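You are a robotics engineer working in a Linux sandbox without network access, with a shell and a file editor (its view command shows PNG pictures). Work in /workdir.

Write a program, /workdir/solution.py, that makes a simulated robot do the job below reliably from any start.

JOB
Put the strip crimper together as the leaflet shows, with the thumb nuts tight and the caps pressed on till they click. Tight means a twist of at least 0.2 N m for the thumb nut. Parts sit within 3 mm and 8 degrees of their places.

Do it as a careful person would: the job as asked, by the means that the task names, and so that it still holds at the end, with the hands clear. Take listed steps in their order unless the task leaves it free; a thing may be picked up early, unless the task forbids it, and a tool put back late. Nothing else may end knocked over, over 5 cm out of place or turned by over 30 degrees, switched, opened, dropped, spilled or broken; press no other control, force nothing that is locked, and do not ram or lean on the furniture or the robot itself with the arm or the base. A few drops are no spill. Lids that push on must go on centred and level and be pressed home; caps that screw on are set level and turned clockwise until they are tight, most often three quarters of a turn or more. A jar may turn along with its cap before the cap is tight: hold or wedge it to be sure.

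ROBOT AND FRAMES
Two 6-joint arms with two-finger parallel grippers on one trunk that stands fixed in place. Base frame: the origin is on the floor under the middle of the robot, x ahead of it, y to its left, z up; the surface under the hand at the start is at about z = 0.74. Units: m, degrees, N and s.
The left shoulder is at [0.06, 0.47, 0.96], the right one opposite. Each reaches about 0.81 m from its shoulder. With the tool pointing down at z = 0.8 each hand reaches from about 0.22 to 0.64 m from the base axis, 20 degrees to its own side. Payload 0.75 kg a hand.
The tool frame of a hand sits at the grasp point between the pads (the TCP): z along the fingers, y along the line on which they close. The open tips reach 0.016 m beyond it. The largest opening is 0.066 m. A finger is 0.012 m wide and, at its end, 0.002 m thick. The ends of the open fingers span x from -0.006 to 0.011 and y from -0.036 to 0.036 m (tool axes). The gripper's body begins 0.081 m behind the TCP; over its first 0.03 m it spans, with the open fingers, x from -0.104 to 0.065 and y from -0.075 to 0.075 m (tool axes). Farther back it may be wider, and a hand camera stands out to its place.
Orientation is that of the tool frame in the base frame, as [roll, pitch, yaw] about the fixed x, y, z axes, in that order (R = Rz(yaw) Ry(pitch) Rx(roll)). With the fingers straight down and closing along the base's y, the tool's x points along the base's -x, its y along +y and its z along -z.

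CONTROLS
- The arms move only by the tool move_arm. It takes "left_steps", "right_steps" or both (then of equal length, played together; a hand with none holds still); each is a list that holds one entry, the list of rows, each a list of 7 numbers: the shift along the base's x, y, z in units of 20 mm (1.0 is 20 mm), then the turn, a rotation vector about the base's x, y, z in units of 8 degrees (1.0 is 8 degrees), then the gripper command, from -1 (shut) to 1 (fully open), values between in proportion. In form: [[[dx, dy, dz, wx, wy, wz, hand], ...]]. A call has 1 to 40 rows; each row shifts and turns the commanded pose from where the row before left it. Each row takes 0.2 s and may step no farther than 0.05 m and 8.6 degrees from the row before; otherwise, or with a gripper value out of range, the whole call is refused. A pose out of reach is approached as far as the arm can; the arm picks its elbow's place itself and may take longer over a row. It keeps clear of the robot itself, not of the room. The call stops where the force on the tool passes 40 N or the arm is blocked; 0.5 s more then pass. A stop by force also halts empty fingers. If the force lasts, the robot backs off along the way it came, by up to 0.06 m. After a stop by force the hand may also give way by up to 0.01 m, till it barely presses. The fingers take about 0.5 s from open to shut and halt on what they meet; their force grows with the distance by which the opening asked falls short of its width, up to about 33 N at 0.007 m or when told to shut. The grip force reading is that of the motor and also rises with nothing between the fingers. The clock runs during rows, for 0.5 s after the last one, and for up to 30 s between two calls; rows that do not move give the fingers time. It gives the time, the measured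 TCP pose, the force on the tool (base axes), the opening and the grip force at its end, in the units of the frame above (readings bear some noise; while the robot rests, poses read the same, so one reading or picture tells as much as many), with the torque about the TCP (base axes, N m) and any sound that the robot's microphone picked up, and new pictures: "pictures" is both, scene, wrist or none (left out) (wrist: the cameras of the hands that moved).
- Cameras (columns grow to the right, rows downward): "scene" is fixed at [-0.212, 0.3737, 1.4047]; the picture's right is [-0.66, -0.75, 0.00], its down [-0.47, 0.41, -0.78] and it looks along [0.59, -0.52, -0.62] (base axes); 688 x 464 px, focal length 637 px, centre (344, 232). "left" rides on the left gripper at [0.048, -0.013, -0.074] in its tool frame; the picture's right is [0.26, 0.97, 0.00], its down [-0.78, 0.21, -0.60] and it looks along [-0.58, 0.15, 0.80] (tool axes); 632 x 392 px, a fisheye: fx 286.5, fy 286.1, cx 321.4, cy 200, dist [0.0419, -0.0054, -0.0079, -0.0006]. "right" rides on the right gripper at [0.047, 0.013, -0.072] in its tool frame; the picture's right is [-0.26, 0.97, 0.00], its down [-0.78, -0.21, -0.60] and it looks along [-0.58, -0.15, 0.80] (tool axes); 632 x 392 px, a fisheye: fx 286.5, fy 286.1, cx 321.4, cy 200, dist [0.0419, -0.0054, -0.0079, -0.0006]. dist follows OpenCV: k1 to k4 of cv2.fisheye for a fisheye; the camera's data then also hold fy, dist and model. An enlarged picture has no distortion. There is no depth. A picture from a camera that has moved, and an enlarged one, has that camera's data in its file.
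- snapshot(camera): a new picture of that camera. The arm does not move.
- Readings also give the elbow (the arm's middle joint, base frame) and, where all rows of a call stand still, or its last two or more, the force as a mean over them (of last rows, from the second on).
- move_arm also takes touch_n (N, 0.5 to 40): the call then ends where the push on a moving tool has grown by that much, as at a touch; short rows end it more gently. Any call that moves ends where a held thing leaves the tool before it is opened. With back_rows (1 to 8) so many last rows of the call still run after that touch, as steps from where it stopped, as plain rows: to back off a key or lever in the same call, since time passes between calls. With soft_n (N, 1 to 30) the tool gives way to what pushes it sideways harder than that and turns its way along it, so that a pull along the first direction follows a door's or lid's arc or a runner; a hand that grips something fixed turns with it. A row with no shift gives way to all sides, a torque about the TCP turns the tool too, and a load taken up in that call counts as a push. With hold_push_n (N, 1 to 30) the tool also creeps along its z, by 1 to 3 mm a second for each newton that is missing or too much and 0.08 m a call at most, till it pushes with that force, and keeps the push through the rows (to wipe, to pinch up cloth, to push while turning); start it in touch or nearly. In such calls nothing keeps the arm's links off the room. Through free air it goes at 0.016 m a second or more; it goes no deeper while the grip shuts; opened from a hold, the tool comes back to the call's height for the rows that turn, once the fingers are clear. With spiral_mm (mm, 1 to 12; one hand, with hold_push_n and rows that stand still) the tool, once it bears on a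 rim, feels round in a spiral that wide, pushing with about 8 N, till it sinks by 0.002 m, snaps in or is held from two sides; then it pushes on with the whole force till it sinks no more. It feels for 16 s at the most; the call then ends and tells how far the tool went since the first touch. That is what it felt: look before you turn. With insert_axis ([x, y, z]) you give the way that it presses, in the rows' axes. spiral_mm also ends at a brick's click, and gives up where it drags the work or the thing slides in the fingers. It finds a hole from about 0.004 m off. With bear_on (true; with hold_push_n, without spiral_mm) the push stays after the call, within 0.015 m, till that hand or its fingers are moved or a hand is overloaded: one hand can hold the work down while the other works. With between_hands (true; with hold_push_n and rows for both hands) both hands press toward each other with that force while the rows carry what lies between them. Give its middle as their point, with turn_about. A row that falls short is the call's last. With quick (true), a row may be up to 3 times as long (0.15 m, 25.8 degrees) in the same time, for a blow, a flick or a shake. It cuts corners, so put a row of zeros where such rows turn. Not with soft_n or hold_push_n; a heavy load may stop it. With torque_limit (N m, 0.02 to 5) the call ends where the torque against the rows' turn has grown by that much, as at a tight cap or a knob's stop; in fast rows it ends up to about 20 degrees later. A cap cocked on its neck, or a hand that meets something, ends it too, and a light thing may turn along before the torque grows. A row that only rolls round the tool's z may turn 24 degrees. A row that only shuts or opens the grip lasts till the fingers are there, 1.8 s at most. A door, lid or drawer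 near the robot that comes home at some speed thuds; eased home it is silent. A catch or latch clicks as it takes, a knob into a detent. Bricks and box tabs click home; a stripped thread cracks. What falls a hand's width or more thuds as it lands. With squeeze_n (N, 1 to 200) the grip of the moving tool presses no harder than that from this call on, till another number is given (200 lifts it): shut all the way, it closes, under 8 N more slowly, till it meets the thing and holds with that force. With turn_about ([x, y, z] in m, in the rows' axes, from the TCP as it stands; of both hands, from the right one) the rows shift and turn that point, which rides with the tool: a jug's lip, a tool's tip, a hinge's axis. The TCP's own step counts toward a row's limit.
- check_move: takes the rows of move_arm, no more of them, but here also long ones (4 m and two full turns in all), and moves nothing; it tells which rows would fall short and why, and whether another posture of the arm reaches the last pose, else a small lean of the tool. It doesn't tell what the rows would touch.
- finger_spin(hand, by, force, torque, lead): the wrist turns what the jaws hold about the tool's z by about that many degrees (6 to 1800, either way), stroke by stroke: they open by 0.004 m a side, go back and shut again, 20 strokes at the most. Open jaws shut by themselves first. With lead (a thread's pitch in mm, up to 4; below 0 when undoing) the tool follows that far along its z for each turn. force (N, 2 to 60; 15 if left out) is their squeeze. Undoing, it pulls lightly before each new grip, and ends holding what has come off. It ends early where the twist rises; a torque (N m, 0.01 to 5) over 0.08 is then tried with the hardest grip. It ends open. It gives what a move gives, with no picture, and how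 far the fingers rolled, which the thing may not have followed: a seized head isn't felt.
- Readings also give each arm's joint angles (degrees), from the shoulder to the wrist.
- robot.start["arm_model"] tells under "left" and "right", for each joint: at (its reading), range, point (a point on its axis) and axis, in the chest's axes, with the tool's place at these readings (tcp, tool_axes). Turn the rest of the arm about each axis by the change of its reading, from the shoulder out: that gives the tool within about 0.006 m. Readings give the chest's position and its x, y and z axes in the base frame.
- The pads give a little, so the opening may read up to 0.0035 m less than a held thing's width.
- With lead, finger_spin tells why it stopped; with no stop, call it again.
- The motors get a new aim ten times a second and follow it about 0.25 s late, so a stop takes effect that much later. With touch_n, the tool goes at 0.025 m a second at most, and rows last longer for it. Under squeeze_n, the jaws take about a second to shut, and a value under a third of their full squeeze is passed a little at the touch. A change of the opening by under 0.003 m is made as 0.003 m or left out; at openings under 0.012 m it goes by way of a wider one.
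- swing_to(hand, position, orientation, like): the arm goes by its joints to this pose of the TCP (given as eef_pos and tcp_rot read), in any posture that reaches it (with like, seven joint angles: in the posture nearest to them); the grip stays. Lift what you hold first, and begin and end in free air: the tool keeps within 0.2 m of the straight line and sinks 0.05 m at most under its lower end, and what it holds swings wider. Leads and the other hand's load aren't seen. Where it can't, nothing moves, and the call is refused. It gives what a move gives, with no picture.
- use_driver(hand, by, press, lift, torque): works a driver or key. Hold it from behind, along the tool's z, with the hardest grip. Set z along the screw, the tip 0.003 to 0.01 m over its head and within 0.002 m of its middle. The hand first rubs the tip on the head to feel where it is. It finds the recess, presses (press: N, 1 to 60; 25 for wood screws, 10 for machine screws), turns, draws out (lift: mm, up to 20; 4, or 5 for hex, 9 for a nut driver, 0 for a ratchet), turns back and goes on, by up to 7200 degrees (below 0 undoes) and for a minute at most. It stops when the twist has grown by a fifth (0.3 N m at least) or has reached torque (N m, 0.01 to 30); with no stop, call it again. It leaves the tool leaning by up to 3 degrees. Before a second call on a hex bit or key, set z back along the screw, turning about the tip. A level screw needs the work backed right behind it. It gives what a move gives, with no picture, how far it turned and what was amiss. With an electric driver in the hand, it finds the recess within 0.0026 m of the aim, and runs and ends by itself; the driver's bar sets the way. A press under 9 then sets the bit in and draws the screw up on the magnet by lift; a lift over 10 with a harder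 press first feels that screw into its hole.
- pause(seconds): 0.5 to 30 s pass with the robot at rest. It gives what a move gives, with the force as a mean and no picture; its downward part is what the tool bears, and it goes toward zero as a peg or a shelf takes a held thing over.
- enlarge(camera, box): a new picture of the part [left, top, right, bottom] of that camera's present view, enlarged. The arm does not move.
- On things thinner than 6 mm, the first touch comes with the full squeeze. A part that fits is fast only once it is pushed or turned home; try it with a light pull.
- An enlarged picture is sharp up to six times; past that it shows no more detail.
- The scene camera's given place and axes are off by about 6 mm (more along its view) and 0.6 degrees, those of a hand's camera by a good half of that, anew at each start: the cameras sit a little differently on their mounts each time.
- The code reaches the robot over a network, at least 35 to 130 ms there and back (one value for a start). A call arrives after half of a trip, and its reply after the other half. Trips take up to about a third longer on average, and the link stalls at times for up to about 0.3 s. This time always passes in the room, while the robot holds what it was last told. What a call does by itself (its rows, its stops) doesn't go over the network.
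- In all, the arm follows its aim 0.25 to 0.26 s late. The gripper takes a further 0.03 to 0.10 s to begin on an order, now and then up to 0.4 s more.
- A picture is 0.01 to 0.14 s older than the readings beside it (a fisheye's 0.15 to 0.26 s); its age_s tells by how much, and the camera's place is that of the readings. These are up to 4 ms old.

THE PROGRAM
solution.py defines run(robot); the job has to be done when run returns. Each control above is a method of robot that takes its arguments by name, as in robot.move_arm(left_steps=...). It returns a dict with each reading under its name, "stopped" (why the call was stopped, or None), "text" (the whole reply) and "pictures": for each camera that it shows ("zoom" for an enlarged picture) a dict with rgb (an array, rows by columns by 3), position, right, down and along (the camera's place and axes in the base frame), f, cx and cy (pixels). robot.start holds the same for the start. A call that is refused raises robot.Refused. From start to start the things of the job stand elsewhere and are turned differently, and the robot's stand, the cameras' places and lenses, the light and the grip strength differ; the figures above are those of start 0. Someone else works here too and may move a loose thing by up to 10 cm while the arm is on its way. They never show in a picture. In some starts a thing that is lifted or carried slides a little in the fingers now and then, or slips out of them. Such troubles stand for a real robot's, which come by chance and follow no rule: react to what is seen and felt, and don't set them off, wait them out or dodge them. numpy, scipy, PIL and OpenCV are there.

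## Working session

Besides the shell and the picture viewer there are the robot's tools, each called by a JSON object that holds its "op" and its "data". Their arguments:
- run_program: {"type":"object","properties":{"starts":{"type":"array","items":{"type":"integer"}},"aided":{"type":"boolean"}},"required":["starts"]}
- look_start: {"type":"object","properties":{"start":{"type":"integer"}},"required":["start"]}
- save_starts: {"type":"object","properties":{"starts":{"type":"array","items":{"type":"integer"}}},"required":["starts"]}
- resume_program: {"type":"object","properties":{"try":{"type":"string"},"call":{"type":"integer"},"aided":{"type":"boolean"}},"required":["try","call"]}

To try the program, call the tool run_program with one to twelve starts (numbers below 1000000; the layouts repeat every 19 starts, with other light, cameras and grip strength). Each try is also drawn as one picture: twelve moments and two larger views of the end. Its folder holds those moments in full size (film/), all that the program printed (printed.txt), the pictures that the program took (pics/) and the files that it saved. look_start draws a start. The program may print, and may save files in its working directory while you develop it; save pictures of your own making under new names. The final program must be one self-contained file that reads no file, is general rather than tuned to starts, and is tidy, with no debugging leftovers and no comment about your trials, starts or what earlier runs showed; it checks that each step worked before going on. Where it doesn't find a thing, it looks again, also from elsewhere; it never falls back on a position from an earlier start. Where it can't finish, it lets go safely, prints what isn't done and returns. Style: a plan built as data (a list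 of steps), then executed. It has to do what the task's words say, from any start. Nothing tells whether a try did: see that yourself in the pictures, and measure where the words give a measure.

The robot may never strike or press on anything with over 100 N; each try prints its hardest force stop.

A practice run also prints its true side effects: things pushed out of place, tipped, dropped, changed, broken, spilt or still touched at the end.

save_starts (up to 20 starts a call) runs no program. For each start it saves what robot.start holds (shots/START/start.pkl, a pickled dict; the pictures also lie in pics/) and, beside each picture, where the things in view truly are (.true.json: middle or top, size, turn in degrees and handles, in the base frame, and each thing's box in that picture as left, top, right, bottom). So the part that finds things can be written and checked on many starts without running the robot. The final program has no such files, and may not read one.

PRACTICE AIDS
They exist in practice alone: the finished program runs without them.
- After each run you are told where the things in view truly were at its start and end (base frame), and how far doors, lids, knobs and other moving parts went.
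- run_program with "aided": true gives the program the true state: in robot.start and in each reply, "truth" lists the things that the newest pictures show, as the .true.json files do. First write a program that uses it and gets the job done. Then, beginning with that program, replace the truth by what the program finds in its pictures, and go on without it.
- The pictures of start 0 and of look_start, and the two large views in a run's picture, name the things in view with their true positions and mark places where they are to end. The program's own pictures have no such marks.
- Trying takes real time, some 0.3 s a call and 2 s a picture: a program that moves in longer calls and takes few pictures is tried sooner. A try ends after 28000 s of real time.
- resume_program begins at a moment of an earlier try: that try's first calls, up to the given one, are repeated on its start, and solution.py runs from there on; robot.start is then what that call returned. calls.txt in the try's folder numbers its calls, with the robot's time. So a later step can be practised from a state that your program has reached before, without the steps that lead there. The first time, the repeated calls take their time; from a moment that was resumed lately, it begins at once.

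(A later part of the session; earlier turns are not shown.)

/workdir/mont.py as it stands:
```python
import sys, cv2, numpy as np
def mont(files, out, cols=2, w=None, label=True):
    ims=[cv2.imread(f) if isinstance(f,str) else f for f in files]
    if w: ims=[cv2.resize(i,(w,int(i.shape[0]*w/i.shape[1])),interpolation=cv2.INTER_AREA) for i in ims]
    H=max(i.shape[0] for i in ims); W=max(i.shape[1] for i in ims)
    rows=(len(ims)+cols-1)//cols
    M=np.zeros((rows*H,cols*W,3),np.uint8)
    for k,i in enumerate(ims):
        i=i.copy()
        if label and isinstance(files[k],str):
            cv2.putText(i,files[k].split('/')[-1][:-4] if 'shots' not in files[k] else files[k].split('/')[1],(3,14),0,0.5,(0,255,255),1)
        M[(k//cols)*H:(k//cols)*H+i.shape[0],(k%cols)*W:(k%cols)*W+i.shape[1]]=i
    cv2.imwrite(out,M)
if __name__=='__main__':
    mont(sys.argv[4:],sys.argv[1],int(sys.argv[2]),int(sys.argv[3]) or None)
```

```bash
cd /workdir; cat src/4_arm.py src/5_calib.py
```

```text
# ------------------------------------------------------------------------------------------------ the arms

Look = namedtuple('Look', 'arm q opening picture')


class Arm:
    """One arm.  `q` are joint readings; the true joints lie `offsets` from them."""
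    JOINTS = [0, 1, 3, 4, 5, 6]
    STARTING = np.array([1, 2, 5, .5, 1, .3])    # what it costs in precision to set each joint moving

    def __init__(self, robot, side):
        self.robot, self.side = robot, side
        model, chest = robot.start['arm_model'][side], np.array(robot.start['chest position'])
        self.q = self.q_model = np.radians(model['at'])[self.JOINTS]
        self.limits = np.radians(model['range'])[self.JOINTS].T
        self.points = np.array(model['point'])[self.JOINTS] + chest
        self.axes = unit(np.array(model['axis'])[self.JOINTS])
        self.tool = pose(Rotation.from_matrix(np.transpose(model['tool_axes'])).as_matrix(), model['tcp'] + chest)
        self.shoulder = self.points[1]
        self.read(robot.start)
        self.aim = None
        self.grip = WIDEST
        # A joint stops short of its aim by its sag and by its friction; both are learnt as the arm moves.
        self.lag = np.radians([[0, -.7, -.45, 0, 0, 0], [.15, .62, .48, .15, .25, .15]]).T
        self.lag_doubt = np.tile(np.diag(np.radians([.2, .1]) ** 2), (6, 1, 1))
        self.offsets = np.zeros(6)
        camera = robot.start['pictures'][side]
        self.fisheye = Picture(camera)
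        axes = Rotation.from_matrix(np.transpose([camera['right'], camera['down'], camera['along']])).as_matrix()
        self.mount = inv(self.hand()) @ pose(axes, camera['position'])

    # ---- kinematics

    def tcp(self, q, with_jacobian=False):
        T, axes, points = np.eye(4), [], []
        for axis, point, angle in zip(self.axes, self.points, q - self.q_model):
            axes.append(T[:3, :3] @ axis)
            points.append(apply(T, point))
            T = T @ turn(axis * angle, point)
        T = T @ self.tool
        return (T, np.c_[axes, np.cross(axes, T[:3, 3] - points)].T) if with_jacobian else T

    def joints_for_tcp(self, goal, q):
        for _ in range(30):
            T, J = self.tcp(q, True)
            error = np.r_[rotvec(goal[:3, :3] @ T[:3, :3].T), goal[:3, 3] - T[:3, 3]]
            if abs(error).max() < 1e-6:
                return q
            step = np.linalg.solve(J.T @ J + 1e-6 * np.eye(6), J.T @ error)
            q = q + step * min(1, .4 / abs(step).max())
        return None

    def hand(self, q=None):
        return self.tcp((self.q if q is None else q) + self.offsets) @ TIPS

    def camera(self, q=None):
        return self.hand(q) @ self.mount

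    def solve(self, hand, near=None):
        """The joint readings at which the hand has this pose, or None if it is out of easy reach."""
        wrist = apply(hand @ inv(TIPS) @ inv(self.tool), self.points[4]) - self.shoulder
        if norm(wrist) > (.585 if near is None else .6):
            return None
        bearing = np.arctan2(wrist[1], wrist[0])
        seed = np.array([np.sign(self.axes[0, 2]) * bearing, .5, 1, 0, 1.4, 0]) if near is None else near + self.offsets
        q = self.joints_for_tcp(hand @ inv(TIPS), seed)
        if q is None:
            return None
        q = wrap(q - self.offsets)
        margin = (12 if near is None else 1) * DEG
        return q if (q > self.limits[0] + margin).all() and (q < self.limits[1] - margin).all() else None

    def bearing(self, point):
        return np.arctan2(*(point - self.shoulder)[1::-1])

    # ---- moving

    def read(self, reply):
        self.reply = reply
        R = Rotation.from_euler('xyz', reply[f'{self.side}_tcp_rot'], degrees=True).as_matrix()
        rounded = np.radians(reply[f'{self.side}_joint angles'])[self.JOINTS]
        q = self.joints_for_tcp(pose(R, reply[f'{self.side}_eef_pos']), rounded)
        self.q = rounded if q is None else q
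        self.opening = reply[f'{self.side}_opening']
        self.force = np.array(reply[f'{self.side}_ft_force'])

    def anchor(self):
        """Gives the robot an aim that is known here: the one that keeps the arm where it is."""
        self.aim = self.tcp(self.q + self.lag[:, 0])
        angles = Rotation.from_matrix(self.aim[:3, :3]).as_euler('xyz', degrees=True)
        self.read(self.robot.swing_to(hand=self.side, position=self.aim[:3, 3].tolist(), orientation=angles.tolist()))

    def send(self, aims, **options):
        rows = []
        for aim in aims:
            step = np.r_[(aim[:3, 3] - self.aim[:3, 3]) / .02, rotvec(aim[:3, :3] @ self.aim[:3, :3].T) / (8 * DEG)]
            count = int(max(norm(step[:3]) / 2.45, norm(step[3:]) / 1.06)) + 1
            rows += [[*map(float, step / count), float(2 * self.grip / WIDEST - 1)]] * count
            self.aim = aim
        for first in range(0, len(rows), 40):
            self.read(self.robot.move_arm(**{f'{self.side}_steps': [rows[first:first + 40]]}, **options))
            if self.reply['stopped']:
                self.aim = self.tcp(self.q + self.lag[:, 0])
                raise Trouble(f'the {self.side} arm was stopped: {self.reply["stopped"]}')

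    def follow(self, path, free=True, **options):
        """Goes through joint readings, aiming beyond each by what the joint will lag; learns that in `free` air."""
        q, way, aims = self.q, np.zeros(6), []
        for goal in path:
            way = np.where(abs(goal - q) > .02 * DEG / len(path), np.sign(goal - q), way)
            q = goal
            aims.append(q + self.lag[:, 0] + way * self.lag[:, 1])
        moved, pace = abs(q - self.q).max(), abs(q - ([self.q] + list(path))[-2]).max()
        self.send([self.tcp(aim) for aim in aims + aims[-1:]], **options)
        self.lag_doubt += np.diag(np.radians([.01 + .4 * moved, .003 + .03 * moved]) ** 2)
        for k in np.flatnonzero(way * free):
            h, P = np.array([1, way[k]]), self.lag_doubt[k]
            gain = P @ h / (h @ P @ h + (.07 * DEG + .04 * pace) ** 2)
            self.lag[k] += gain * (aims[-1][k] - self.q[k] - h @ self.lag[k])
            P -= np.outer(gain, h @ P)
        log('follow', len(path), 'err', ((self.q - q) / DEG).round(2), 'way', way.astype(int), 'F', self.force, level=2)  #D

    def rest(self, rows=1, grip=None):
        """Stays where it is without pushing; the fingers may open or shut."""
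        self.grip = self.grip if grip is None else min(grip, WIDEST)
        self.follow([self.q] * rows)

    def travel(self, hand):
        """Goes to a pose by the joints; for long ways through free air."""
        goal = self.solve(hand)
        if goal is None:
            raise Trouble(f'the {self.side} hand cannot reach {hand[:3, 3].round(2)}')
        rows = max(norm(hand[:3, 3] - self.hand()[:3, 3]) / .04, abs(goal - self.q).max() / (7.5 * DEG))
        self.follow(np.linspace(self.q, goal, int(rows) + 2)[1:])

    def glide(self, hand, pace=.012, free=True):
        """Goes to a pose near by along a straight line, at most `pace` in a row."""
        start, path = self.hand(), [self.q]
        way = untwist(inv(start) @ hand)
        count = int(max(norm(way[3:]) / pace, norm(way[:3]) / (6 * DEG))) + 1
        for k in range(count):
            path.append(self.solve(start @ twist(way * (k + 1) / count), near=path[-1]))
            if path[-1] is None:
                raise Trouble(f'the {self.side} hand cannot reach {hand[:3, 3].round(2)}')
        self.follow(path[1:], free)

    def nudge(self, hand, focus, rows=1, free=True):
        """A small, exact move of the point `focus` of the hand.  Joints that it can do without stay stuck."""
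        now = self.hand()
        at = apply(now, focus)
        tcp, J = self.tcp(self.q + self.offsets, True)
        J[3:] += np.cross(J[:3].T, at - tcp[:3, 3]).T
        weight = 1 / np.array([.35 * DEG] * 3 + [.1 * MM, .1 * MM, .4 * MM])
        J, error = J * weight[:, None], np.r_[rotvec(hand[:3, :3] @ now[:3, :3].T), apply(hand, focus) - at] * weight

        def attempt(moving):
            step = np.zeros(6)
            step[moving] = np.linalg.lstsq(J[:, moving], error, rcond=None)[0]
            return norm(J @ step - error) ** 2 + self.STARTING @ moving, step
        step = min((attempt(np.array(moving)) for moving in product((False, True), repeat=6)), key=lambda a: a[0])[1]
        self.follow(np.linspace(self.q, self.q + step, rows + 1)[1:], free)

    def place(self, hand, focus, within):
        """Brings the point `focus` of the hand to within a distance, sideways, of where it is at a pose."""
        self.glide(hand)
        for _ in range(5):
            error = apply(self.hand(), focus) - apply(hand, focus)
            log('place', (error / MM).round(2), level=2)  #D
            if norm(error[:2]) < within and abs(error[2]) < max(2 * within, MM):
                break
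            self.nudge(hand, focus)

    def rise(self, height):
        """Lifts the fingertips straight up to a height, drawing them in if the arm needs that."""
        hand = self.hand()
        if hand[2, 3] < height - 5 * MM:
            inward = -radial(self.bearing(hand[:3, 3]))
            goals = [shift(EZ * (height - hand[2, 3]) + inward * back) @ hand for back in (0, .01, .02, .04)]
            self.glide(next((goal for goal in goals if self.solve(goal, self.q) is not None), goals[0]), .025)

    # ---- looking

    def look(self, point=None, radius=None):
        """An enlarged picture: of a ball round a point, or else of the view past the fingers."""
        centre, half = np.array([self.fisheye.centre[0], 130]), 130
        if point is not None:
            X = apply(inv(self.camera()), point)
            centre, half = self.fisheye.pixel(X), int(np.clip(radius / norm(X) * self.fisheye.focal[0], 40, 190))
        corner = np.clip(np.round(centre) - half, 0, self.fisheye.size - 2 * half)
        reply = self.robot.enlarge(camera=self.side, box=[int(v) for v in (*corner, *(corner + 2 * half))])
        return Look(self, self.q, self.opening, Picture(reply['pictures']['zoom']))

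    def view(self, point, distance, yaw=None, lean=-22 * DEG):
        """A pose of the hand that shows a point past the fingers, leaning by `lean` or as much more as it takes."""
        yaw = self.bearing(point) if yaw is None else yaw
        for lean in np.arange(lean, 40 * DEG, 3 * DEG):
            camera = pose(downward(yaw, lean)) @ self.mount
            hand = pose(downward(yaw, lean), point - apply(camera, distance * np.array([0, -.24, .97])))
            if self.solve(hand) is not None:
                return hand
        raise Trouble(f'the {self.side} camera cannot be brought to see {point.round(2)}')

    def covers(self, opening):
        """Tells which points, in the camera's axes, the fingers hide."""
        return lambda X: behind_fingers(apply(self.mount, X), self.mount[:3, 3], opening)


# ------------------------------------------------------------------------------------------- calibration

def nothing(X):
    return np.zeros(len(X), bool)


def adjoint(T):
    R = T[:3, :3]
    return np.block([[R, np.zeros((3, 3))], [np.cross(T[:3, 3], R.T).T, R]])


def flattened(look, height, xs, ys):
    """A picture as laid onto a level plane, indexed [x, y], and where that is seen."""
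    grid = np.stack(np.broadcast_arrays(xs[:, None], ys[None], height), -1)
    X = apply(inv(look.arm.camera(look.q)), grid)
    u = look.picture.pixel(X)
    fingers = look.arm.covers(look.opening)(X[::3, ::3].reshape(-1, 3)).reshape(X[::3, ::3].shape[:2])
    fingers = cv2.resize(cv2.dilate(np.uint8(fingers), np.ones((3, 3))), (len(ys), len(xs)))
    return look.picture.sample(u), look.picture.shows(u) & (X[..., 2] > .02) & (fingers == 0)


def fit_mount(arm):
    """Finds how the camera sits on the hand from how it sees the fingers."""
    look = arm.look(arm.hand()[:3, 3], .045)
    fingers, nominal = finger_edges(look.opening), inv(arm.mount)
    ray = unit(arm.mount[:3, 3])
    fits = []
    for depth in -.008, 0, .008:
        starts = [nominal @ shift(ray * depth + [x * MM, y * MM, 0]) for x in (-6, -3, 0, 3, 6) for y in (-6, -3, 0, 3, 6)]
        start = best_pose(look.picture, starts, lambda eye: fingers, nothing, 16)
        fits.append(fit_edges(look.picture, start, lambda eye: fingers, nothing, [.3 * DEG] * 3 + [.01] * 3,
                              (20, 10, 5, 3), nominal))
    return max(fits, key=lambda fit: fit.match)


def blue_slab(look, table):
    """The middle, heading and area of the largest blue patch in a picture."""
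    cell = 2 * MM
    xs, ys = np.arange(.1, .75, cell), np.arange(-.75, .4, cell)
    rgb, seen = flattened(look, table + BASE_TOP, xs, ys)
    r, g, b = np.log(rgb + 5).transpose(2, 0, 1)
    blue = cv2.morphologyEx(np.uint8(seen & (b - g > .2) & (b - r > .3)), cv2.MORPH_CLOSE, np.ones((3, 3)))
    patches = cv2.findContours(cv2.morphologyEx(blue, cv2.MORPH_OPEN, np.ones((5, 5))), cv2.RETR_EXTERNAL,
                               cv2.CHAIN_APPROX_SIMPLE)[0]
    if not patches:
        return None, 0., 0.
    patch = max(patches, key=cv2.contourArea)
    corners = cv2.boxPoints(cv2.minAreaRect(patch))[:, ::-1] * cell + [xs[0], ys[0]]
    side = max(corners[1] - corners[0], corners[2] - corners[1], key=norm)
    return np.r_[corners.mean(0), table + BASE_TOP], np.arctan2(side[1], side[0]), cv2.contourArea(patch) * cell ** 2


def fit_base_afresh(look, table):
    """The pose of the bare base in the camera's axes, from a picture that shows most of it."""
    middle, yaw, _ = blue_slab(look, table)
    if middle is None:
        return Fit(None, 0., 0, None)
    covered, fits = look.arm.covers(look.opening), []
    for flip in 0, np.pi:
        T = rough = inv(look.arm.camera(look.q)) @ upright(middle, yaw + flip)
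        spread = [4 * DEG, 4 * DEG, 10 * DEG, .03, .03, .02]
        T = fit_edges(look.picture, T, base_outline, covered, spread, (50, 30, 16, 8, 4)).T
        fits.append(fit_edges(look.picture, T, base_model, covered, spread, (8, 5, 3, 2), rough))
    return max(fits, key=lambda fit: fit.match)


def calibrate(arms, mounts, sightings, table):
    """Finds the joints' offsets, the cameras' mounts and the base's pose from sightings (look, fit) of the base."""
    def whiten(covariance):
        return np.linalg.cholesky(np.linalg.inv(covariance)).T

    wobble = np.diag([.08 * DEG] * 3 + [.4 * MM] * 3) ** 2
    weights = [whiten(np.linalg.inv(fit.info) + adjoint(inv(fit.T)) @ wobble @ adjoint(inv(fit.T)).T)
               for _, fit in sightings]
    first = sightings[0][0].arm.camera(sightings[0][0].q) @ sightings[0][1].T

    def adopt(x):
        for arm, mount, own in zip(arms, mounts, x[4:].reshape(-1, 12)):
            arm.offsets, arm.mount = own[:6], inv(mount.T @ twist(own[6:]))
        return upright([first[0, 3] + x[0], first[1, 3] + x[1], table + BASE_TOP + x[2]], heading(first) + x[3])

    def misfit(x):
        base = adopt(x)
        terms = [W @ untwist(inv(look.arm.camera(look.q) @ fit.T) @ base) for W, (look, fit) in zip(weights, sightings)]
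        for mount, own in zip(mounts, x[4:].reshape(-1, 12)):
            terms += [own[:6] / (3 * DEG), np.linalg.cholesky(mount.info).T @ own[6:]]
        return np.concatenate(terms + [x[2:3] / (3 * MM)])

    return adopt(least_squares(misfit, np.zeros(4 + 12 * len(arms)), loss='soft_l1', f_scale=2, x_scale=.01).x)
```

```bash
cd /workdir; cat src/6_detect.py src/7_job.py; cat dev.py build.py exp_a.py
```

```text
# --------------------------------------------------------------------------------------- finding parts

# What each kind shows from above: the rings on its top, and the colour of the band between two radii as ranges of
# log(red / green), log(blue / green) and log(brightness).
Looks = namedtuple('Looks', 'rings band colour')
BLACK, PALE = ((-.22, .22), (-.28, .22), (0, 4.75)), ((-.25, .2), (-.17, .2), (4.35, 9))
RED = (.45, 2), (-.28, .2), (0, 9)
LOOKS = {
    SLEEVE: Looks((3.6, 7.8), (4.5, 7), BLACK),
    KNOB: Looks((6.3,), (8, 18), BLACK),
    BUSH: Looks((3.7, 5.7), (4.2, 5.2), ((-.4, .25), (-.2, .2), (4.1, 9))),
    PLAIN: Looks((6.3,), (8, 17), PALE),
    BRIDGE: Looks((12.4,), (14, 18), PALE),
    COLLAR: Looks((6.7, 12.7), (8, 11.5), ((.25, .9), (-.85, -.15), (0, 9))),
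    GUIDE: Looks((3.6, 10.8), (5, 9.5), ((0, .4), (-1.9, -.55), (0, 9))),
    NUT: Looks((3.7, 12.5), (5, 11), ((-.08, .45), (-1.4, -.15), (0, 9))),
    GREEN_CAP: Looks((7.9,), (0, 6), ((-1.5, -.3), (-1.2, -.3), (0, 9))),
    RED_CAP: Looks((10.9,), (0, 9), RED),
    DRIVING: Looks((6.3,), (7.3, 9), RED),
}
CELL = MM
SURFACES = 2 * MM       # trays and mats lie about this much, give or take as much, above the table


@dataclass(eq=False)
class Part:
    kind: Kind
    T: np.ndarray
    match: float = 1.

    @property
    def middle(self):
        return apply(self.T, EZ * self.kind.height / 2)


def footprint(look, height):
    """The ranges of x and y that a picture shows on a level plane."""
    camera, picture = look.arm.camera(look.q), look.picture
    corners = np.c_[(np.array([[0, 0], [0, 1], [1, 0], [1, 1]]) * picture.size - picture.centre) / picture.focal, [1] * 4]
    rays = unit(corners @ camera[:3, :3].T)
    hits = camera[:2, 3] + rays[:, :2] * ((camera[2, 3] - height) / np.maximum(-rays[:, 2], .5))[:, None]
    return (np.arange(low, high, CELL) for low, high in zip(hits.min(0), hits.max(0)))


def edge_field(rgb):
    """Colour edges as complex numbers: the square of their contrast, at twice the angle of their normal."""
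    logs = np.log(rgb + 20)
    return ((cv2.Sobel(logs, -1, 0, 1) + 1j * cv2.Sobel(logs, -1, 1, 0)) ** 2).mean(2) / 64


def ring_kernel(inner, outer):
    half = int(outer) + 2
    at = np.add.outer(np.arange(-half, half + 1), 1j * np.arange(-half, half + 1))
    weight = np.clip(abs(at) - inner + 1, 0, 1) * np.clip(outer - abs(at) + 1, 0, 1)
    return weight / weight.sum() * np.exp(2j * np.angle(at))


def fit_part(look, kind, T, spread, covered=None, reaches=(10, 6, 4, 3, 2), turned=None):
    """Fits a part near the pose `T` in the room; it may be `turned` by that much either way."""
    camera, covered = look.arm.camera(look.q), covered or look.arm.covers(look.opening)
    T, middle = inv(camera) @ T, EZ * kind.height / 2
    if kind.period and turned:
        turns = np.arange(-turned, turned, min(kind.period / 8, 3 * DEG))
        T = best_pose(look.picture, [T @ turn(EZ * angle) for angle in turns], kind.model, covered, reaches[0] * .6)
    fit = fit_edges(look.picture, T, kind.model, covered, spread, reaches, pivot=middle)
    return fit._replace(T=camera @ fit.T)


def spot(look, table, kinds=LOOKS):
    """The parts that stand upright in a picture."""
    eye, plane = look.arm.camera(look.q)[:3, 3], table + .02
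    xs, ys = footprint(look, plane)
    rgb, seen = flattened(look, plane, xs, ys)
    field = edge_field(rgb)
    field = (field / (abs(field) + .02 ** 2) * seen).astype(np.complex64)
    logs = np.log(rgb + 10)
    shades = logs[..., 0] - logs[..., 1], logs[..., 2] - logs[..., 1], logs.mean(2)
    found = []
    for kind in kinds:
        rings, band, colour = LOOKS[kind]
        foot = table + SURFACES + (.011 if kind is BRIDGE else 0)
        top = foot + kind.height - kind.dome
        scale = (eye[2] - plane) / (eye[2] - top)
        right_colour = np.all([(shade > low) & (shade < high) for shade, (low, high) in zip(shades, colour)], 0)
        share = cv2.filter2D(np.float32(right_colour & seen), -1, abs(ring_kernel(*np.multiply(band, scale))))
        if share.max() < .6:
            continue
        kernels = [ring_kernel(r * scale, r * scale) for r in rings]
        roundness = np.min([cv2.filter2D(field.real, -1, k.real) + cv2.filter2D(field.imag, -1, k.imag)
                            for k in kernels], 0)
        score = roundness * share * (share > .6)
        peaks = np.argwhere((score > .42) & (score == cv2.dilate(score, np.ones((15, 15)))))
        for i, j in sorted(peaks, key=lambda peak: -score[tuple(peak)])[:5]:
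            centre = eye[:2] + (np.array([xs[i], ys[j]]) - eye[:2]) / scale
            T = upright([*centre, foot])
            if kind is BRIDGE:
                turns = [T @ turn(EZ * angle) @ shift(-EX * SHAFT.x) for angle in np.arange(0, 360, 2) * DEG]
                camera = look.arm.camera(look.q)
                T = camera @ best_pose(look.picture, [inv(camera) @ T for T in turns], kind.model,
                                       look.arm.covers(look.opening), 5)
            fit = fit_part(look, kind, T, [.4 * DEG, .4 * DEG, 5 * DEG, .004, .004, .003], reaches=(6, 4, 3, 2),
                           turned=kind.period / 2 if kind is not BRIDGE else None)
            if fit.match > .6 and abs(fit.T[2, 3] - foot) < .009:
                found.append(Part(kind, fit.T, fit.match * score[i, j] ** .5))
    return distinct(found)


def distinct(parts):
    """Of sightings that stand in each other's place, the best."""
    kept = []
    for part in sorted(parts, key=lambda part: -part.match):
        if all(norm((part.middle - other.middle)[:2]) > .8 * (part.kind.radius + other.kind.radius) for other in kept):
            kept.append(part)
    return kept


def roughness(look, height, xs, ys):
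    """The contrast of edges on a level plane, fine bright lines aside; infinite where nothing is seen."""
    rgb, seen = flattened(look, height, xs, ys)
    contrast = np.sqrt(abs(edge_field(cv2.morphologyEx(rgb, cv2.MORPH_OPEN, np.ones((4, 4))))))
    colourless = np.ptp(np.log(rgb + 10), axis=2) < .12
    return np.where(cv2.erode(np.uint8(seen), np.ones((7, 7))), contrast + .05 * colourless, np.inf)


# ------------------------------------------------------------------------------------------------- the plan

# A step sets a part on a post.  `gates` are the heights above the base at which its foot meets something that it
# has to slide over, `seat` is where its foot ends, and `finish` names what makes it fast.
Step = namedtuple('Step', 'kind post gates seat finish', defaults=(None,))
PLAN = [
    Step(SLEEVE, STUD_A, (.053,), 0),
    Step(SLEEVE, STUD_C, (.053,), 0),
    Step(BUSH, STUD_B, (.053,), 0),
    Step(COLLAR, STUD_B, (.034,), 0),
    Step(COLLAR, SHAFT, (.073,), 0),
    Step(PLAIN, STUD_B, (.034,), .009),
    Step(DRIVING, SHAFT, (.073, .033), .009),
    Step(GUIDE, PIN_A, (.039,), 0),
    Step(GUIDE, PIN_B, (.039,), 0),
    Step(GREEN_CAP, PIN_A, (.039,), .0305, 'press'),
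    Step(GREEN_CAP, PIN_B, (.039,), .0305, 'press'),
    Step(BRIDGE, STUD_B._replace(name='studs', x=0), (.056, .053, .044), .034),
    Step(NUT, STUD_B, (.053,), .041, 'screw'),
    Step(NUT, STUD_A, (.053,), .041, 'screw'),
    Step(NUT, STUD_C, (.053,), .041, 'screw'),
    Step(KNOB, SHAFT, (.061, .056), .044),
    Step(RED_CAP, SHAFT, (.073,), .0645, 'press'),
]

# How each kind is taken: the fingertips' height above its foot, its width between them, and the headings of the
# hand in its frame, as (first, step).
Hold = namedtuple('Hold', 'height width headings', defaults=((0, 10 * DEG),))
HOLDS = {
    SLEEVE: Hold(.013, .016), BUSH: Hold(.013, .012), GUIDE: Hold(.012, .022), COLLAR: Hold(.0025, .026),
    GREEN_CAP: Hold(.0035, .016), RED_CAP: Hold(.003, .022), NUT: Hold(.006, .026),
    PLAIN: Hold(.008, .046, (0, 20 * DEG)), DRIVING: Hold(.008, .046, (0, 20 * DEG)),
    KNOB: Hold(.007, .044, (0, 60 * DEG)), BRIDGE: Hold(.0012, .04, (0, 180 * DEG)),
}
ROOM = .011         # by so much the fingers open wider than a part
TABLE = .74
CLEAR = TABLE + .125    # what passes at this height clears everything on the table


def hand_points(opening):
    """Points on the outside of a hand."""
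    points = [(x * (width[0] + width[1] * d), y * (opening / 2 + face[0] + face[1] * d), -d)
              for width, face in ((HALF_WIDTH, INNER_FACE), (OUTER_HALF_WIDTH, OUTER_FACE))
              for d in (0, .006, .012, .02, .03, .045, .06) for x in (-1, 0, 1) for y in (-1, 1)]
    points += product((.032, .058), (-.024, 0, .024), (-.075,))
    points += product(np.linspace(-.107, .062, 9), np.linspace(-.075, .075, 7), (-.097,))
    return np.array(points)


def grasp(kind, yaw, lean=0.):
    """The pose of a hand that holds a part, in the part's frame."""
    return pose(downward(yaw, lean), EZ * HOLDS[kind].height - radial(yaw) * TIPS[0, 3] * (kind is NUT) * .6)


def posts_of(kind, T):
    """Upright cylinders (x, y, radius, bottom, top) that stand in for a part."""
    if kind is BRIDGE:
        return [(*apply(T, EX * x)[:2], .021, T[2, 3], T[2, 3] + kind.height) for x in np.linspace(-.076, .076, 11)]
    return [(*T[:2, 3], np.max(r), T[2, 3] + z0, T[2, 3] + z1 + kind.dome) for r, z0, z1 in kind.solids]


class Job:
    def __init__(self, robot):
        self.robot = robot
        self.right, self.left = self.arms = Arm(robot, 'right'), Arm(robot, 'left')
        self.base = None        # its pose
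        self.loose = []         # the parts that lie about
        self.fitted = []        # the parts on the base, with their poses in its frame
        self.held = None        # the part in a hand, with its pose in that hand
        self.busy = self.right  # the arm that is over the table; the other one is parked
        self.xs, self.ys = np.arange(.2, .7, CELL), np.arange(-.85, .5, CELL)
        self.rough = np.full((len(self.xs), len(self.ys)), np.inf)

    # ---- getting to know the arms and the table

    def park(self, arm):
        arm.rise(CLEAR)
        arm.travel(pose(downward(0), [.3, arm.shoulder[1] * .9, TABLE + .21]))

    def use(self, arm):
        if arm is not self.busy:
            self.park(self.busy)
            self.busy = arm
        return arm

    def go_over(self, arm, hand):
        """Takes a hand, and what it holds, over everything else to a pose."""
        clear = CLEAR + (HOLDS[self.held.kind].height if self.held else 0)
        self.use(arm).rise(clear)
        arm.travel(shift(EZ * max(clear - hand[2, 3], 0)) @ hand)

    def sweep(self, spots):
        looks = []
        for x, y, yaw in spots:
            arm = self.right if y < -.03 else self.left
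            arm.grip = WIDEST
            self.go_over(arm, arm.view(np.array([x, y, TABLE]), .35, yaw))
            looks.append(arm.look())
        return looks

    def prepare(self):
        mounts = []
        for arm in self.arms:
            arm.anchor()
            arm.grip = .04
            self.park(arm)
            for lean in 0, -20 * DEG, 20 * DEG:
                arm.glide(pose(downward(0, lean), arm.hand()[:3, 3]))
                mount = fit_mount(arm)
                if mount.match > .8:
                    break
            else:
                raise Trouble(f'the {arm.side} camera does not show its fingers')
            mounts.append(mount)
            arm.mount = inv(mount.T)
        self.busy = self.left
        looks = self.sweep([(.44, y, 0) for y in np.arange(.35, -.71, -.15)])
        middle = max((blue_slab(look, TABLE) for look in looks), key=lambda slab: slab[2])[0]
        if middle is None:
            raise Trouble('the base is not to be seen')
        sightings = []
        for arm, distance, yaw, lean in [(self.right, .35, 0, -20), (self.right, .28, -70, -10),
                                         (self.right, .26, 0, 10), (self.right, .24, 70, 0), (self.right, .22, 20, -10),
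                                         (self.left, .42, 0, 10), (self.left, .44, -25, 20)]:
            try:
                self.go_over(arm, arm.view(middle, distance, arm.bearing(middle) + yaw * DEG, lean * DEG))
            except Trouble:
                continue
            look = arm.look()
            if any(seen.arm is arm for seen, _ in sightings):
                fit = fit_edges(look.picture, inv(arm.camera()) @ self.base, base_model, arm.covers(arm.opening),
                                [DEG] * 3 + [.006] * 3, (24, 12, 6, 3, 2))
            else:
                fit = fit_base_afresh(look, TABLE)
            log('base', arm.side, round(fit.match, 2))  #D
            if fit.match > .62:
                sightings.append((look, fit))
                self.base = calibrate(self.arms, mounts, sightings, TABLE)
                middle = self.base[:3, 3]
        if not all(any(look.arm is arm for look, _ in sightings) for arm in self.arms):
            raise Trouble('the base could not be measured')
        log('calibrated', self.base[:3, 3].round(4), round(heading(self.base) / DEG, 1), [(a.offsets / DEG).round(1) for a in self.arms])  #D
        self.take_stock(looks)

    def take_stock(self, looks):
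        self.loose = distinct([part for look in looks for part in self.loose_in(look)])
        self.rough = np.min([roughness(look, TABLE + 2 * SURFACES, self.xs, self.ys) for look in looks], 0)
        log('stock', [(p.kind.name, p.T[:3, 3].round(3), round(float(p.match), 2)) for p in self.loose], level=2)  #D
        log('stock', len(self.loose))  #D

    def loose_in(self, look, kinds=LOOKS):
        return [part for part in spot(look, TABLE, kinds)
                if (abs(apply(inv(self.base), part.middle)[:2]) > BASE_HALF).any()]

    # ---- keeping clear

    def obstacles(self, but=None):
        """Upright cylinders (x, y, radius, bottom, top) for what stands on the table."""
        top = self.base[2, 3]
        found = [(*apply(self.base, [x, y, 0])[:2], .014, TABLE, top)
                 for x in np.linspace(-.088, .088, 10) for y in np.linspace(-.048, .048, 6)]
        found += [(*apply(self.base, [post.x, post.y, 0])[:2], post.radius, top, top + post.height) for post in POSTS]
        for part in self.fitted:
            found += posts_of(part.kind, self.base @ part.T)
        for part in self.loose:
            found += posts_of(part.kind, part.T) if part is not but else []
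        return np.array(found)

    def crowding(self, hand, opening, obstacles):
        """How near a hand that comes down to this pose gets to things."""
        X = apply(hand, hand_points(opening))
        gap = np.maximum(norm(X[:, None, :2] - obstacles[:, :2]) - obstacles[:, 2], X[:, 2:] - obstacles[:, 4] + MM)
        beyond = X[:, 0] - .4 * (X[:, 2] - TABLE) - (obstacles[:, 0].max() + .03)
        return (np.clip(1 - gap.min(0) / .008, 0, 3) ** 2).sum() * 3 + max(beyond.max(), 0) / .01

    def easiest(self, arm, hands, cost):
        """Of some poses of a hand, the one within reach that costs least."""
        for_sure = []
        for rank, hand in sorted(((cost(hand), hand) for hand in hands), key=lambda pair: pair[0]):
< truncated lines 304-350 >
...  return self.crowding(hand, hold.width + ROOM, obstacles) + 2 * rims

        level = upright(part.T[:3, 3], heading(part.T))
        yaws = hold.headings[0] + np.arange(0, 2 * np.pi - 1e-3, hold.headings[1])
        hands = [level @ grasp(kind, yaw, lean) for yaw in yaws]
        if kind is BRIDGE:
            seat = self.base @ shift([0, SHAFT.y, .06]) @ inv(level)
            hands = [hand for hand in hands if arm.solve(seat @ hand) is not None] or hands
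        hand = self.easiest(arm, hands, cost)
        if hand is None:
            raise Trouble(f'no way to take the {kind.name}')
        log('grasp', kind.name, 'yaw', round(wrap(heading(hand) + np.pi) / DEG), 'lean', round(lean / DEG), 'cost', round(cost(hand), 1))  #D
        return hand

    def pick(self, arm, part, lean=0.):
        kind, hold = part.kind, HOLDS[part.kind]
        look = self.look_again(arm, part)
        if look is None:
            self.loose.remove(part)
            raise Trouble(f'the {kind.name} is not where it was')
        hand = self.choose_grasp(arm, part, look, lean)
        arm.grip = WIDEST
        above = shift(EZ * (kind.height - hold.height + .016)) @ hand
        self.go_over(arm, above)
        arm.glide(above, .02)
        look = arm.look(part.middle, 1.6 * max(kind.radius, kind.height / 2) + (.07 if kind is BRIDGE else .004))
        fit = fit_part(look, kind, part.T, [.4 * DEG, .4 * DEG, 3 * DEG, .003, .003, .003], reaches=(30, 16, 8, 4, 3))
        log('close', round(fit.match, 2), ((fit.T - part.T)[:3, 3] / MM).round(1))  #D
        if fit.match < .5:
            raise Trouble(f'the {kind.name} is not where it was')
        moved = upright(fit.T[:3, 3], heading(fit.T) * bool(kind.period)) @ \
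            inv(upright(part.T[:3, 3], heading(part.T) * bool(kind.period)))
        part.T, hand, above = fit.T, moved @ hand, moved @ above
        arm.grip = min(hold.width + ROOM, WIDEST)
        arm.place(shift(EZ * (kind.height - hold.height + .003)) @ hand, (0, 0, 0), 1.2 * MM)
        arm.glide(hand, .006, free=False)
        for _ in range(3):
            error = apply(inv(hand), arm.hand()[:3, 3])
            log('down', (error / MM).round(1), level=2)  #D
            if norm(error[:2]) < .9 * MM and abs(error[2]) < .7 * MM:
                break
            arm.nudge(hand, (0, 0, 0), free=False)
        if norm(error) > 2.5 * MM:
            raise Trouble(f'something is in the way of the fingers at the {kind.name}')
        arm.rest(4, grip=0)
        log('shut', (error / MM).round(1), 'opening', arm.opening, arm.reply[arm.side + '_grasp_force'])  #D
        self.loose.remove(part)
        self.held = Part(kind, inv(arm.hand()) @ part.T)
        self.held.T[1, 3] = 0
        if abs(arm.opening + .0015 - hold.width) > .004:
            self.held = None
            arm.rest(3, grip=hold.width + ROOM)
            raise Trouble(f'the fingers missed the {kind.name}')
        arm.glide(shift(EZ * .02) @ arm.hand(), .008)

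    def measure_held(self, arm):
        """Finds how the part lies in the fingers."""
        kind = self.held.kind
        T = arm.hand() @ self.held.T
        look = arm.look(apply(T, EZ * kind.height / 2), 1.5 * max(kind.radius, kind.height / 2) + .07 * (kind is BRIDGE))
        fit = fit_part(look, kind, T, [3 * DEG] * 3 + [.002] * 3, reaches=(24, 12, 6, 4, 3))
        log('held', round(fit.match, 2), fit.count, 'moved', (untwist(inv(T) @ fit.T) / ([DEG] * 3 + [MM] * 3)).round(1), 'at', ((inv(arm.hand()) @ fit.T)[:3, 3] / MM).round(2), 'axis', ((inv(arm.hand()) @ fit.T)[:2, 2] / DEG).round(1))  #D
        if fit.match < .45:
            raise Trouble(f'the {kind.name} does not lie in the fingers as it should')
        self.held.T = inv(arm.hand()) @ fit.T

    def let_go(self, arm):
        arm.rest()
        arm.rest(3, grip=HOLDS[self.held.kind].width + ROOM)
        self.held = None

    # ---- bringing a part within the right hand's reach

    def free_spot(self, arm, part):
        """A flat, free place that `arm` gets at and where the right hand can take the part from straight above."""
        size = 2 * int((part.kind.radius + .012) / CELL) + 1
        rough = cv2.dilate(np.float32(self.rough.clip(0, 1)), cv2.getStructuringElement(cv2.MORPH_ELLIPSE, (size, size)))
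        grid = np.stack(np.broadcast_arrays(self.xs[::5, None], self.ys[None, ::5], TABLE), -1).reshape(-1, 3)
        obstacles = self.obstacles(but=part)
        room = np.min([norm(grid[:, :2] - [x, y]) - r - .5 * (top - TABLE) for x, y, r, _, top in obstacles], 0)
        cost = (rough[::5, ::5].ravel() / .02).clip(.6) ** 2 + np.clip((part.kind.radius + .03 - room) / .008, 0, None) ** 2
        cost += 1e3 * (self.reach_of(self.right, grid) > .562) + 2 * norm(grid - part.middle)
        cost += np.clip((self.reach_of(arm, grid) - max(.565, self.reach_of(arm, part.middle))) / .04, 0, None) ** 2
        log('spot', grid[cost.argmin()].round(3), round(cost.min(), 1))  #D
        return grid[cost.argmin()]

    def set_down(self, arm, point):
        kind, obstacles = self.held.kind, self.obstacles()
        hands = [upright(point, yaw) @ inv(self.held.T) for yaw in np.arange(0, 360, 10) * DEG]
        hand = self.easiest(arm, hands, lambda hand: self.crowding(hand, HOLDS[kind].width + ROOM, obstacles))
        if hand is None:
            raise Trouble(f'no way to set the {kind.name} down')
        self.go_over(arm, hand)
        arm.glide(shift(EZ * .012) @ hand, .02)
        arm.glide(shift(-EZ * 2 * MM) @ hand, .003, free=False)
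        T = arm.hand() @ self.held.T
        log('set down', ((T[:3, 3] - point) / MM).round(1), arm.force)  #D
        self.loose.append(Part(kind, upright(T[:3, 3], heading(T))))
        self.let_go(arm)

    def fetch(self, kind):
        """Gets a part of a kind into the right hand."""
        part = self.choose(kind)
        if part is None:
            raise Trouble(f'no {kind.name} is to be seen')
        if self.reach_of(self.right, part.middle) > .572:
            nearer = self.reach_of(self.right, part.middle) < max(self.reach_of(self.left, part.middle), .63)
            arm = self.right if nearer else self.left
            point = self.free_spot(arm, part)
            self.pick(arm, part, self.lean_for(arm, part.middle, point))
            self.measure_held(arm)
            self.set_down(arm, point)
            part = self.loose[-1]
        self.pick(self.right, part)

    # ---- setting a part on the base

    def measure_base(self, arm, look=None):
        """Finds the base in a wide picture, past the fingers and whatever hides it."""
        look = look or arm.look(apply(arm.camera(), [0, 0, .1]), 1)
        camera, fingers = arm.camera(), arm.covers(look.opening)
        parts = [(part.kind, self.base @ part.T) for part in self.fitted]
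        parts += [(self.held.kind, arm.hand() @ self.held.T)] if self.held else []
        bodies = [(x, y, r + MM, z0 - MM, z1 + .5 * MM) for kind, T in parts for x, y, r, z0, z1 in posts_of(kind, T)]

        def covered(X):
            return fingers(X) | behind_cylinders(apply(camera, X), camera[:3, 3], bodies)
        fit = fit_edges(look.picture, inv(camera) @ self.base, base_model, covered,
                        [.15 * DEG, .15 * DEG, DEG, .003, .003, .001], (14, 8, 4, 3, 2))
        log('base', round(fit.match, 2), fit.count, (untwist(inv(self.base) @ camera @ fit.T) / ([DEG] * 3 + [MM] * 3)).round(2), 'sd', (np.sqrt(np.diag(np.linalg.inv(fit.info)))[3:] / MM).round(2))  #D
        if fit.match < .5:
            raise Trouble('the base is not where it was')
        self.base = camera @ fit.T

    def turns_for(self, step):
        """The headings, in the base's frame, at which a part may be set on."""
        if step.kind is BRIDGE:
            return [0.]
        mate = {DRIVING: PLAIN, KNOB: DRIVING}.get(step.kind)
        if mate is None:
            return np.arange(0, 360, 10) * DEG
        phase = next(heading(part.T) for part in self.fitted if part.kind is mate)
        return phase + np.arange(0, 360, 60) * DEG if mate is DRIVING else -phase + np.arange(10, 360, 20) * DEG

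    def slide_on(self, step):
        """Slides the part in the right hand down its post; gives its pose in the base's frame."""
        arm, kind, post = self.right, step.kind, step.post

        def hand_at(height, yaw):
            return self.base @ upright([post.x, post.y, height], yaw) @ inv(self.held.T)

        def foot():
            return apply(inv(self.base) @ arm.hand() @ self.held.T, [0, 0, 0]) - [post.x, post.y, 0]

        def cost(hand):
            camera = apply(inv(self.base) @ hand, arm.mount[:3, 3])
            return self.crowding(hand, HOLDS[kind].width + ROOM, obstacles) + (norm(camera[:2] / BASE_HALF)) ** 2

        obstacles = self.obstacles()
        hand = self.easiest(arm, [hand_at(step.seat, yaw) for yaw in self.turns_for(step)], cost)
        if hand is None:
            raise Trouble(f'the {post.name} is out of reach')
        yaw = heading(inv(self.base) @ hand @ self.held.T)
        top = (SHAFT if kind is BRIDGE else post).height
        self.go_over(arm, hand_at(top + .008, yaw))
        arm.glide(hand_at(top + .008, yaw))
        for gate in step.gates:
            for attempt in range(4):
                self.measure_held(arm)
                self.measure_base(arm)
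                arm.place(hand_at(gate + .002, yaw), self.held.T[:3, 3], .35 * MM)
                before = foot()
                arm.nudge(hand_at(gate - .004, yaw), self.held.T[:3, 3], rows=3, free=False)
                log('gate', gate, 'from', ((before - EZ * gate) / MM).round(2), 'to', ((foot() - EZ * gate) / MM).round(2), arm.force)  #D
                if foot()[2] < gate - .0022:
                    break
                arm.glide(hand_at(gate + .004, yaw))
            else:
                raise Trouble(f'the {kind.name} does not go on the {post.name}')
        if step.finish:
            checkpoint(self, 'finish')  #D
            getattr(self, step.finish)(step)
        else:
            arm.glide(hand_at(step.seat - MM, yaw), .005, free=False)
            log('seat', ((foot() - EZ * step.seat) / MM).round(2), arm.force)  #D
            if foot()[2] > step.seat + .002:
                raise Trouble(f'the {kind.name} sticks on the {post.name}')
            self.let_go(arm)
        return upright([post.x, post.y, step.seat], yaw)

    def check(self, step, T):
        """Looks at a part on the base; gives its pose in the base's frame."""
        arm, kind = self.right, step.kind
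        arm.rise(self.base[2, 3] + SHAFT.height + .012)
        arm.rest(2, grip=WIDEST)
        self.fitted.append(Part(kind, T))
        self.measure_base(arm)
        T = self.base @ T
        look = arm.look(apply(T, EZ * kind.height / 2), 1.6 * max(kind.radius, kind.height / 2) + .07 * (kind is BRIDGE))
        fit = fit_part(look, kind, T, [DEG, DEG, 5 * DEG, .0005, .0005, .002], turned=min(kind.period / 2, 10 * DEG))
        log('check', round(fit.match, 2), (untwist(inv(T) @ fit.T) / ([DEG] * 3 + [MM] * 3)).round(1))  #D
        self.fitted[-1].T = inv(self.base) @ fit.T

    def carry_out(self, step):
        self.fetch(step.kind)
        self.check(step, self.slide_on(step))


def run(robot):
    job = Job(robot)
    job.prepare()
    for step in PLAN:
        checkpoint(job, PLAN.index(step))  #D
        job.carry_out(step)
"""dev harness: records calls, replays them offline"""
import pickle,glob,json,time,os,sys,numpy as np,cv2
np.set_printoptions(precision=4,suppress=True,linewidth=170)
def strip(r):
    d={k:v for k,v in r.items() if k!='pictures'}
    d['pictures']={c:{k:v for k,v in p.items() if k!='rgb'} for c,p in (r.get('pictures') or {}).items()};return d
class Rec:
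    def __init__(s,robot):
        s._r=robot;s.start=robot.start;s.Refused=robot.Refused;s.log=[('start',{},strip(robot.start))];s.tag=None
    def __getattr__(s,n):
        if n[0]=='_': raise AttributeError(n)
        f=getattr(s._r,n)
        def g(**kw):
            t=time.time();r=f(**kw);d=strip(r);d['wall']=time.time()-t;d['tag']=s.tag;s.log.append((n,kw,d));return r
        return g
    def save(s): pickle.dump(s.log,open('log.pkl','wb'))
class Replay:
    class Refused(Exception): pass
    def __init__(s,d):
        s.d=d;s.log=pickle.load(open(d+'/log.pkl','rb'));s.i=0;s.tag=None;s.files={}
        fs={c:sorted(glob.glob(f'{d}/pics/*_{c}.png'),key=lambda f:int(os.path.basename(f).split('_')[0])) for c in('zoom','left','right','scene')}
        for i,(n,kw,r) in enumerate(s.log):
            for c in r['pictures']:
                if fs[c]: s.files[i,c]=fs[c].pop(0)
        s.start=s.get(0)
    def get(s,i):
        r=dict(s.log[i][2]);r['pictures']={c:dict(p,rgb=cv2.imread(s.files[i,c])[...,::-1].copy()) for c,p in r['pictures'].items() if (i,c) in s.files};return r
    def __getattr__(s,n):
        if n[0]=='_': raise AttributeError(n)
        def g(**kw):
            s.i+=1;assert s.log[s.i][0]==n,(s.i,n,s.log[s.i][0]);return s.get(s.i)
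        return g
def source(): return ''.join(open(f).read() for f in sorted(glob.glob('/workdir/src/*.py')))
def truth(d):
    t=json.load(open(d));return t['things'] if isinstance(t,dict) else t
ROBOT=None;G=None;ECHO=1;BASE_CALLS=0
def calls(): return BASE_CALLS+len(ROBOT.log)-1
def log(*a,level=1):
    if ROBOT is None or isinstance(ROBOT,Replay):
        if level<=ECHO:print(ROBOT.i if ROBOT else '',*a)
        return
    with open('log.txt','a') as f: print(calls(),f"{ROBOT.log[-1][2].get('clock',0):.0f}s",'  '*(level-1),*a,file=f)
def checkpoint(job,name):
    if ROBOT is None or isinstance(ROBOT,Replay): log('=== step',name);return
    ids={id(v):k for k,v in G.items() if isinstance(v,(type,G['Kind']))}
    class P(pickle.Pickler):
        def persistent_id(s,o): return 'robot' if o is ROBOT else ids.get(id(o))
    rough=job.rough;job.rough=rough.astype(np.float16)
    with open(f'ck_{calls()}.pkl','wb') as f: P(f).dump(job)
    job.rough=rough;log('=== step',name,G['PLAN'][name].kind.name if isinstance(name,int) else '');ROBOT.save()
def restore(fn):
    class U(pickle.Unpickler):
        def persistent_load(s,k): return ROBOT if k=='robot' else G[k]
    job=U(open(fn,'rb')).load();job.rough=job.rough.astype(np.float32);return job
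"""python3 build.py [exp_file] -> solution.py with the recording harness; python3 build.py final -> the bare program"""
import sys,dev
s=dev.source()
if sys.argv[1:]==['final']:
    s=''.join(l for l in s.splitlines(True) if not l.rstrip().endswith('#D'))
else:
    for f in sys.argv[1:]: s+='\n'+open(f).read()
    s="import sys as _s;_s.path.insert(0,'/workdir');import dev\n"+s+'''
_run=run
def run(robot):
    robot=dev.ROBOT=dev.Rec(robot);dev.G=globals()
    try: _run(robot)
    finally: robot.save()
'''
open('/workdir/solution.py','w').write(s)
def run(robot):
    job=Job(robot);job.prepare()
    for i,step in enumerate(PLAN[:3]):
        checkpoint(job,i);job.carry_out(step)
    checkpoint(job,3)
```

```bash
cd /workdir; sed -n 170,232p src/7_job.py; ls runs/012_start0 runs/012_start0/pics; cat runs/012_start0/calls.txt | head -20
```

```text
        """How near a hand that comes down to this pose gets to things."""
        X = apply(hand, hand_points(opening))
        gap = np.maximum(norm(X[:, None, :2] - obstacles[:, :2]) - obstacles[:, 2], X[:, 2:] - obstacles[:, 4] + MM)
        beyond = X[:, 0] - .4 * (X[:, 2] - TABLE) - (obstacles[:, 0].max() + .03)
        return (np.clip(1 - gap.min(0) / .008, 0, 3) ** 2).sum() * 3 + max(beyond.max(), 0) / .01

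    def easiest(self, arm, hands, cost):
        """Of some poses of a hand, the one within reach that costs least."""
        for_sure = []
        for rank, hand in sorted(((cost(hand), hand) for hand in hands), key=lambda pair: pair[0]):
            if for_sure and rank > min(for_sure, key=lambda pair: pair[0])[0]:
                break
            q = arm.solve(hand)
            if q is not None and arm.solve(shift(EZ * max(CLEAR + .015 - hand[2, 3], 0)) @ hand) is not None:
                for_sure.append((rank + .3 * q[5] ** 2 + .3 * abs(q[5] - arm.q[5]), hand))
        return min(for_sure, key=lambda pair: pair[0])[1] if for_sure else None

    # ---- taking a part

    def reach_of(self, arm, point):
        return norm((point - arm.shoulder)[:2])

    def lean_for(self, arm, *points):
        """By how much a hand has to lean to get at some points."""
        return np.arcsin(np.clip((max(self.reach_of(arm, point) for point in points) - .565) / .2, 0, .6))

    def choose(self, kind):
        """The loose part of a kind that is nearest to the right hand."""
        wanted = sum(step.kind is kind for step in PLAN) - sum(part.kind is kind for part in self.fitted)
        parts = sorted((part for part in self.loose if part.kind is kind), key=lambda part: -part.match)[:wanted]
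        return min(parts, key=lambda part: self.reach_of(self.right, part.middle) + .3 * (part.match < .6), default=None)

    def look_again(self, arm, part):
        """Looks at a part from above and puts right what is known of it; gives the look, or None if it is gone."""
        arm.grip = WIDEST
        self.go_over(arm, arm.view(part.middle, .28 if part.kind is BRIDGE else .2, lean=-12 * DEG))
        look = arm.look()
        near = [seen for seen in self.loose_in(look, [part.kind]) if norm(seen.middle - part.middle) < .015]
        if not near:
            return None
        part.T, part.match = near[0].T, near[0].match
        return look

    def choose_grasp(self, arm, part, look, lean):
        kind, hold = part.kind, HOLDS[part.kind]
        xs, ys = (c + np.arange(-.05, .05, CELL) for c in part.T[:2, 3])
        rough = roughness(look, part.T[2, 3] + 2 * MM, xs, ys)
        grid = np.stack(np.broadcast_arrays(xs[:, None], ys[None], part.T[2, 3] + 2 * MM), -1).reshape(-1, 3)
        wider = [(x, y, r + 2.5 * MM, z0 - 4 * MM, z1) for x, y, r, z0, z1 in posts_of(kind, part.T)]
        shown = ~behind_cylinders(grid, arm.camera(look.q)[:3, 3], wider) & np.isfinite(rough.ravel())
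        obstacles, rough, grid = self.obstacles(but=part), rough.ravel()[shown], grid[shown]

        def cost(hand):
            x, y, _ = abs((grid - hand[:3, 3]) @ rot(EZ * heading(hand))).T
            under = (x < .009) & (abs(y - hold.width / 2 - .005) < .006)
            rims = np.sqrt((rough[under].clip(0, .1) ** 2).mean()) / .02 if under.any() and hold.height < .011 else 0
            return self.crowding(hand, hold.width + ROOM, obstacles) + 2 * rims

        level = upright(part.T[:3, 3], heading(part.T))
        yaws = hold.headings[0] + np.arange(0, 2 * np.pi - 1e-3, hold.headings[1])
        hands = [level @ grasp(kind, yaw, lean) for yaw in yaws]
        if kind is BRIDGE:
            seat = self.base @ shift([0, SHAFT.y, .06]) @ inv(level)
runs/012_start0:
calls.txt
ck_40.pkl
ck_73.pkl
film
film.png
log.pkl
log.txt
pics
printed.txt
solution.py

runs/012_start0/pics:
000_left.json
000_left.png
000_right.json
000_right.png
000_scene.json
000_scene.png
004_zoom.json
004_zoom.png
009_zoom.json
009_zoom.png
011_zoom.json
011_zoom.png
014_zoom.json
014_zoom.png
016_zoom.json
016_zoom.png
020_zoom.json
020_zoom.png
022_zoom.json
022_zoom.png
025_zoom.json
025_zoom.png
027_zoom.json
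027_zoom.png
029_zoom.json
029_zoom.png
032_zoom.json
032_zoom.png
034_zoom.json
034_zoom.png
037_zoom.json
037_zoom.png
039_zoom.json
039_zoom.png
042_zoom.json
042_zoom.png
046_zoom.json
046_zoom.png
048_zoom.json
048_zoom.png
052_zoom.json
052_zoom.png
055_zoom.json
055_zoom.png
070_zoom.json
070_zoom.png
071_zoom.json
071_zoom.png
086_zoom.json
086_zoom.png
087_zoom.json
087_zoom.png
1 0.8 s swing_to
2 3.0 s move_arm
3 4.0 s move_arm
4 4.1 s enlarge
5 5.0 s swing_to
6 7.4 s move_arm
7 8.3 s move_arm
8 8.4 s enlarge
9 11.1 s move_arm
10 11.2 s enlarge
11 12.8 s move_arm
12 12.9 s enlarge
13 15.0 s move_arm
14 15.1 s enlarge
15 18.3 s move_arm
16 21.3 s move_arm
17 21.4 s enlarge
18 23.2 s move_arm
19 23.2 s enlarge
20 24.9 s move_arm
```

View /workdir/start0/pics/000_scene.png

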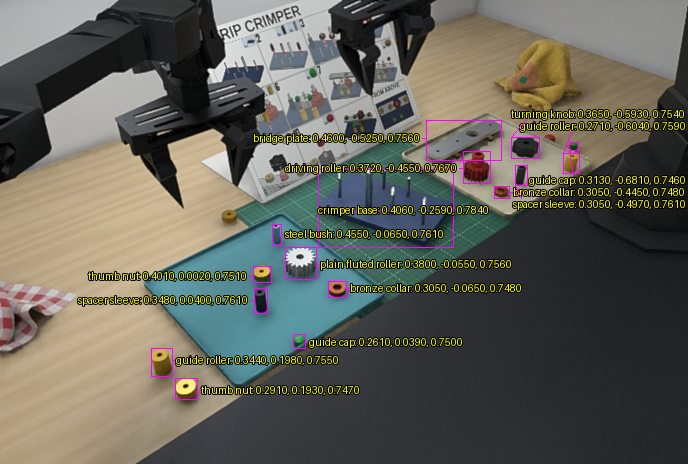

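```bash
cd /workdir; sed -i 's/return norm((point - arm.shoulder)\[:2\])/return norm((point - arm.shoulder)[..., :2])/' src/7_job.py; P=runs/012_start0/pics; python3 mont.py tmp/m.png 4 420 $P/011_zoom.png $P/014_zoom.png $P/016_zoom.png $P/020_zoom.png $P/022_zoom.png $P/025_zoom.png $P/027_zoom.png $P/029_zoom.png
```

```text
(no output)
```

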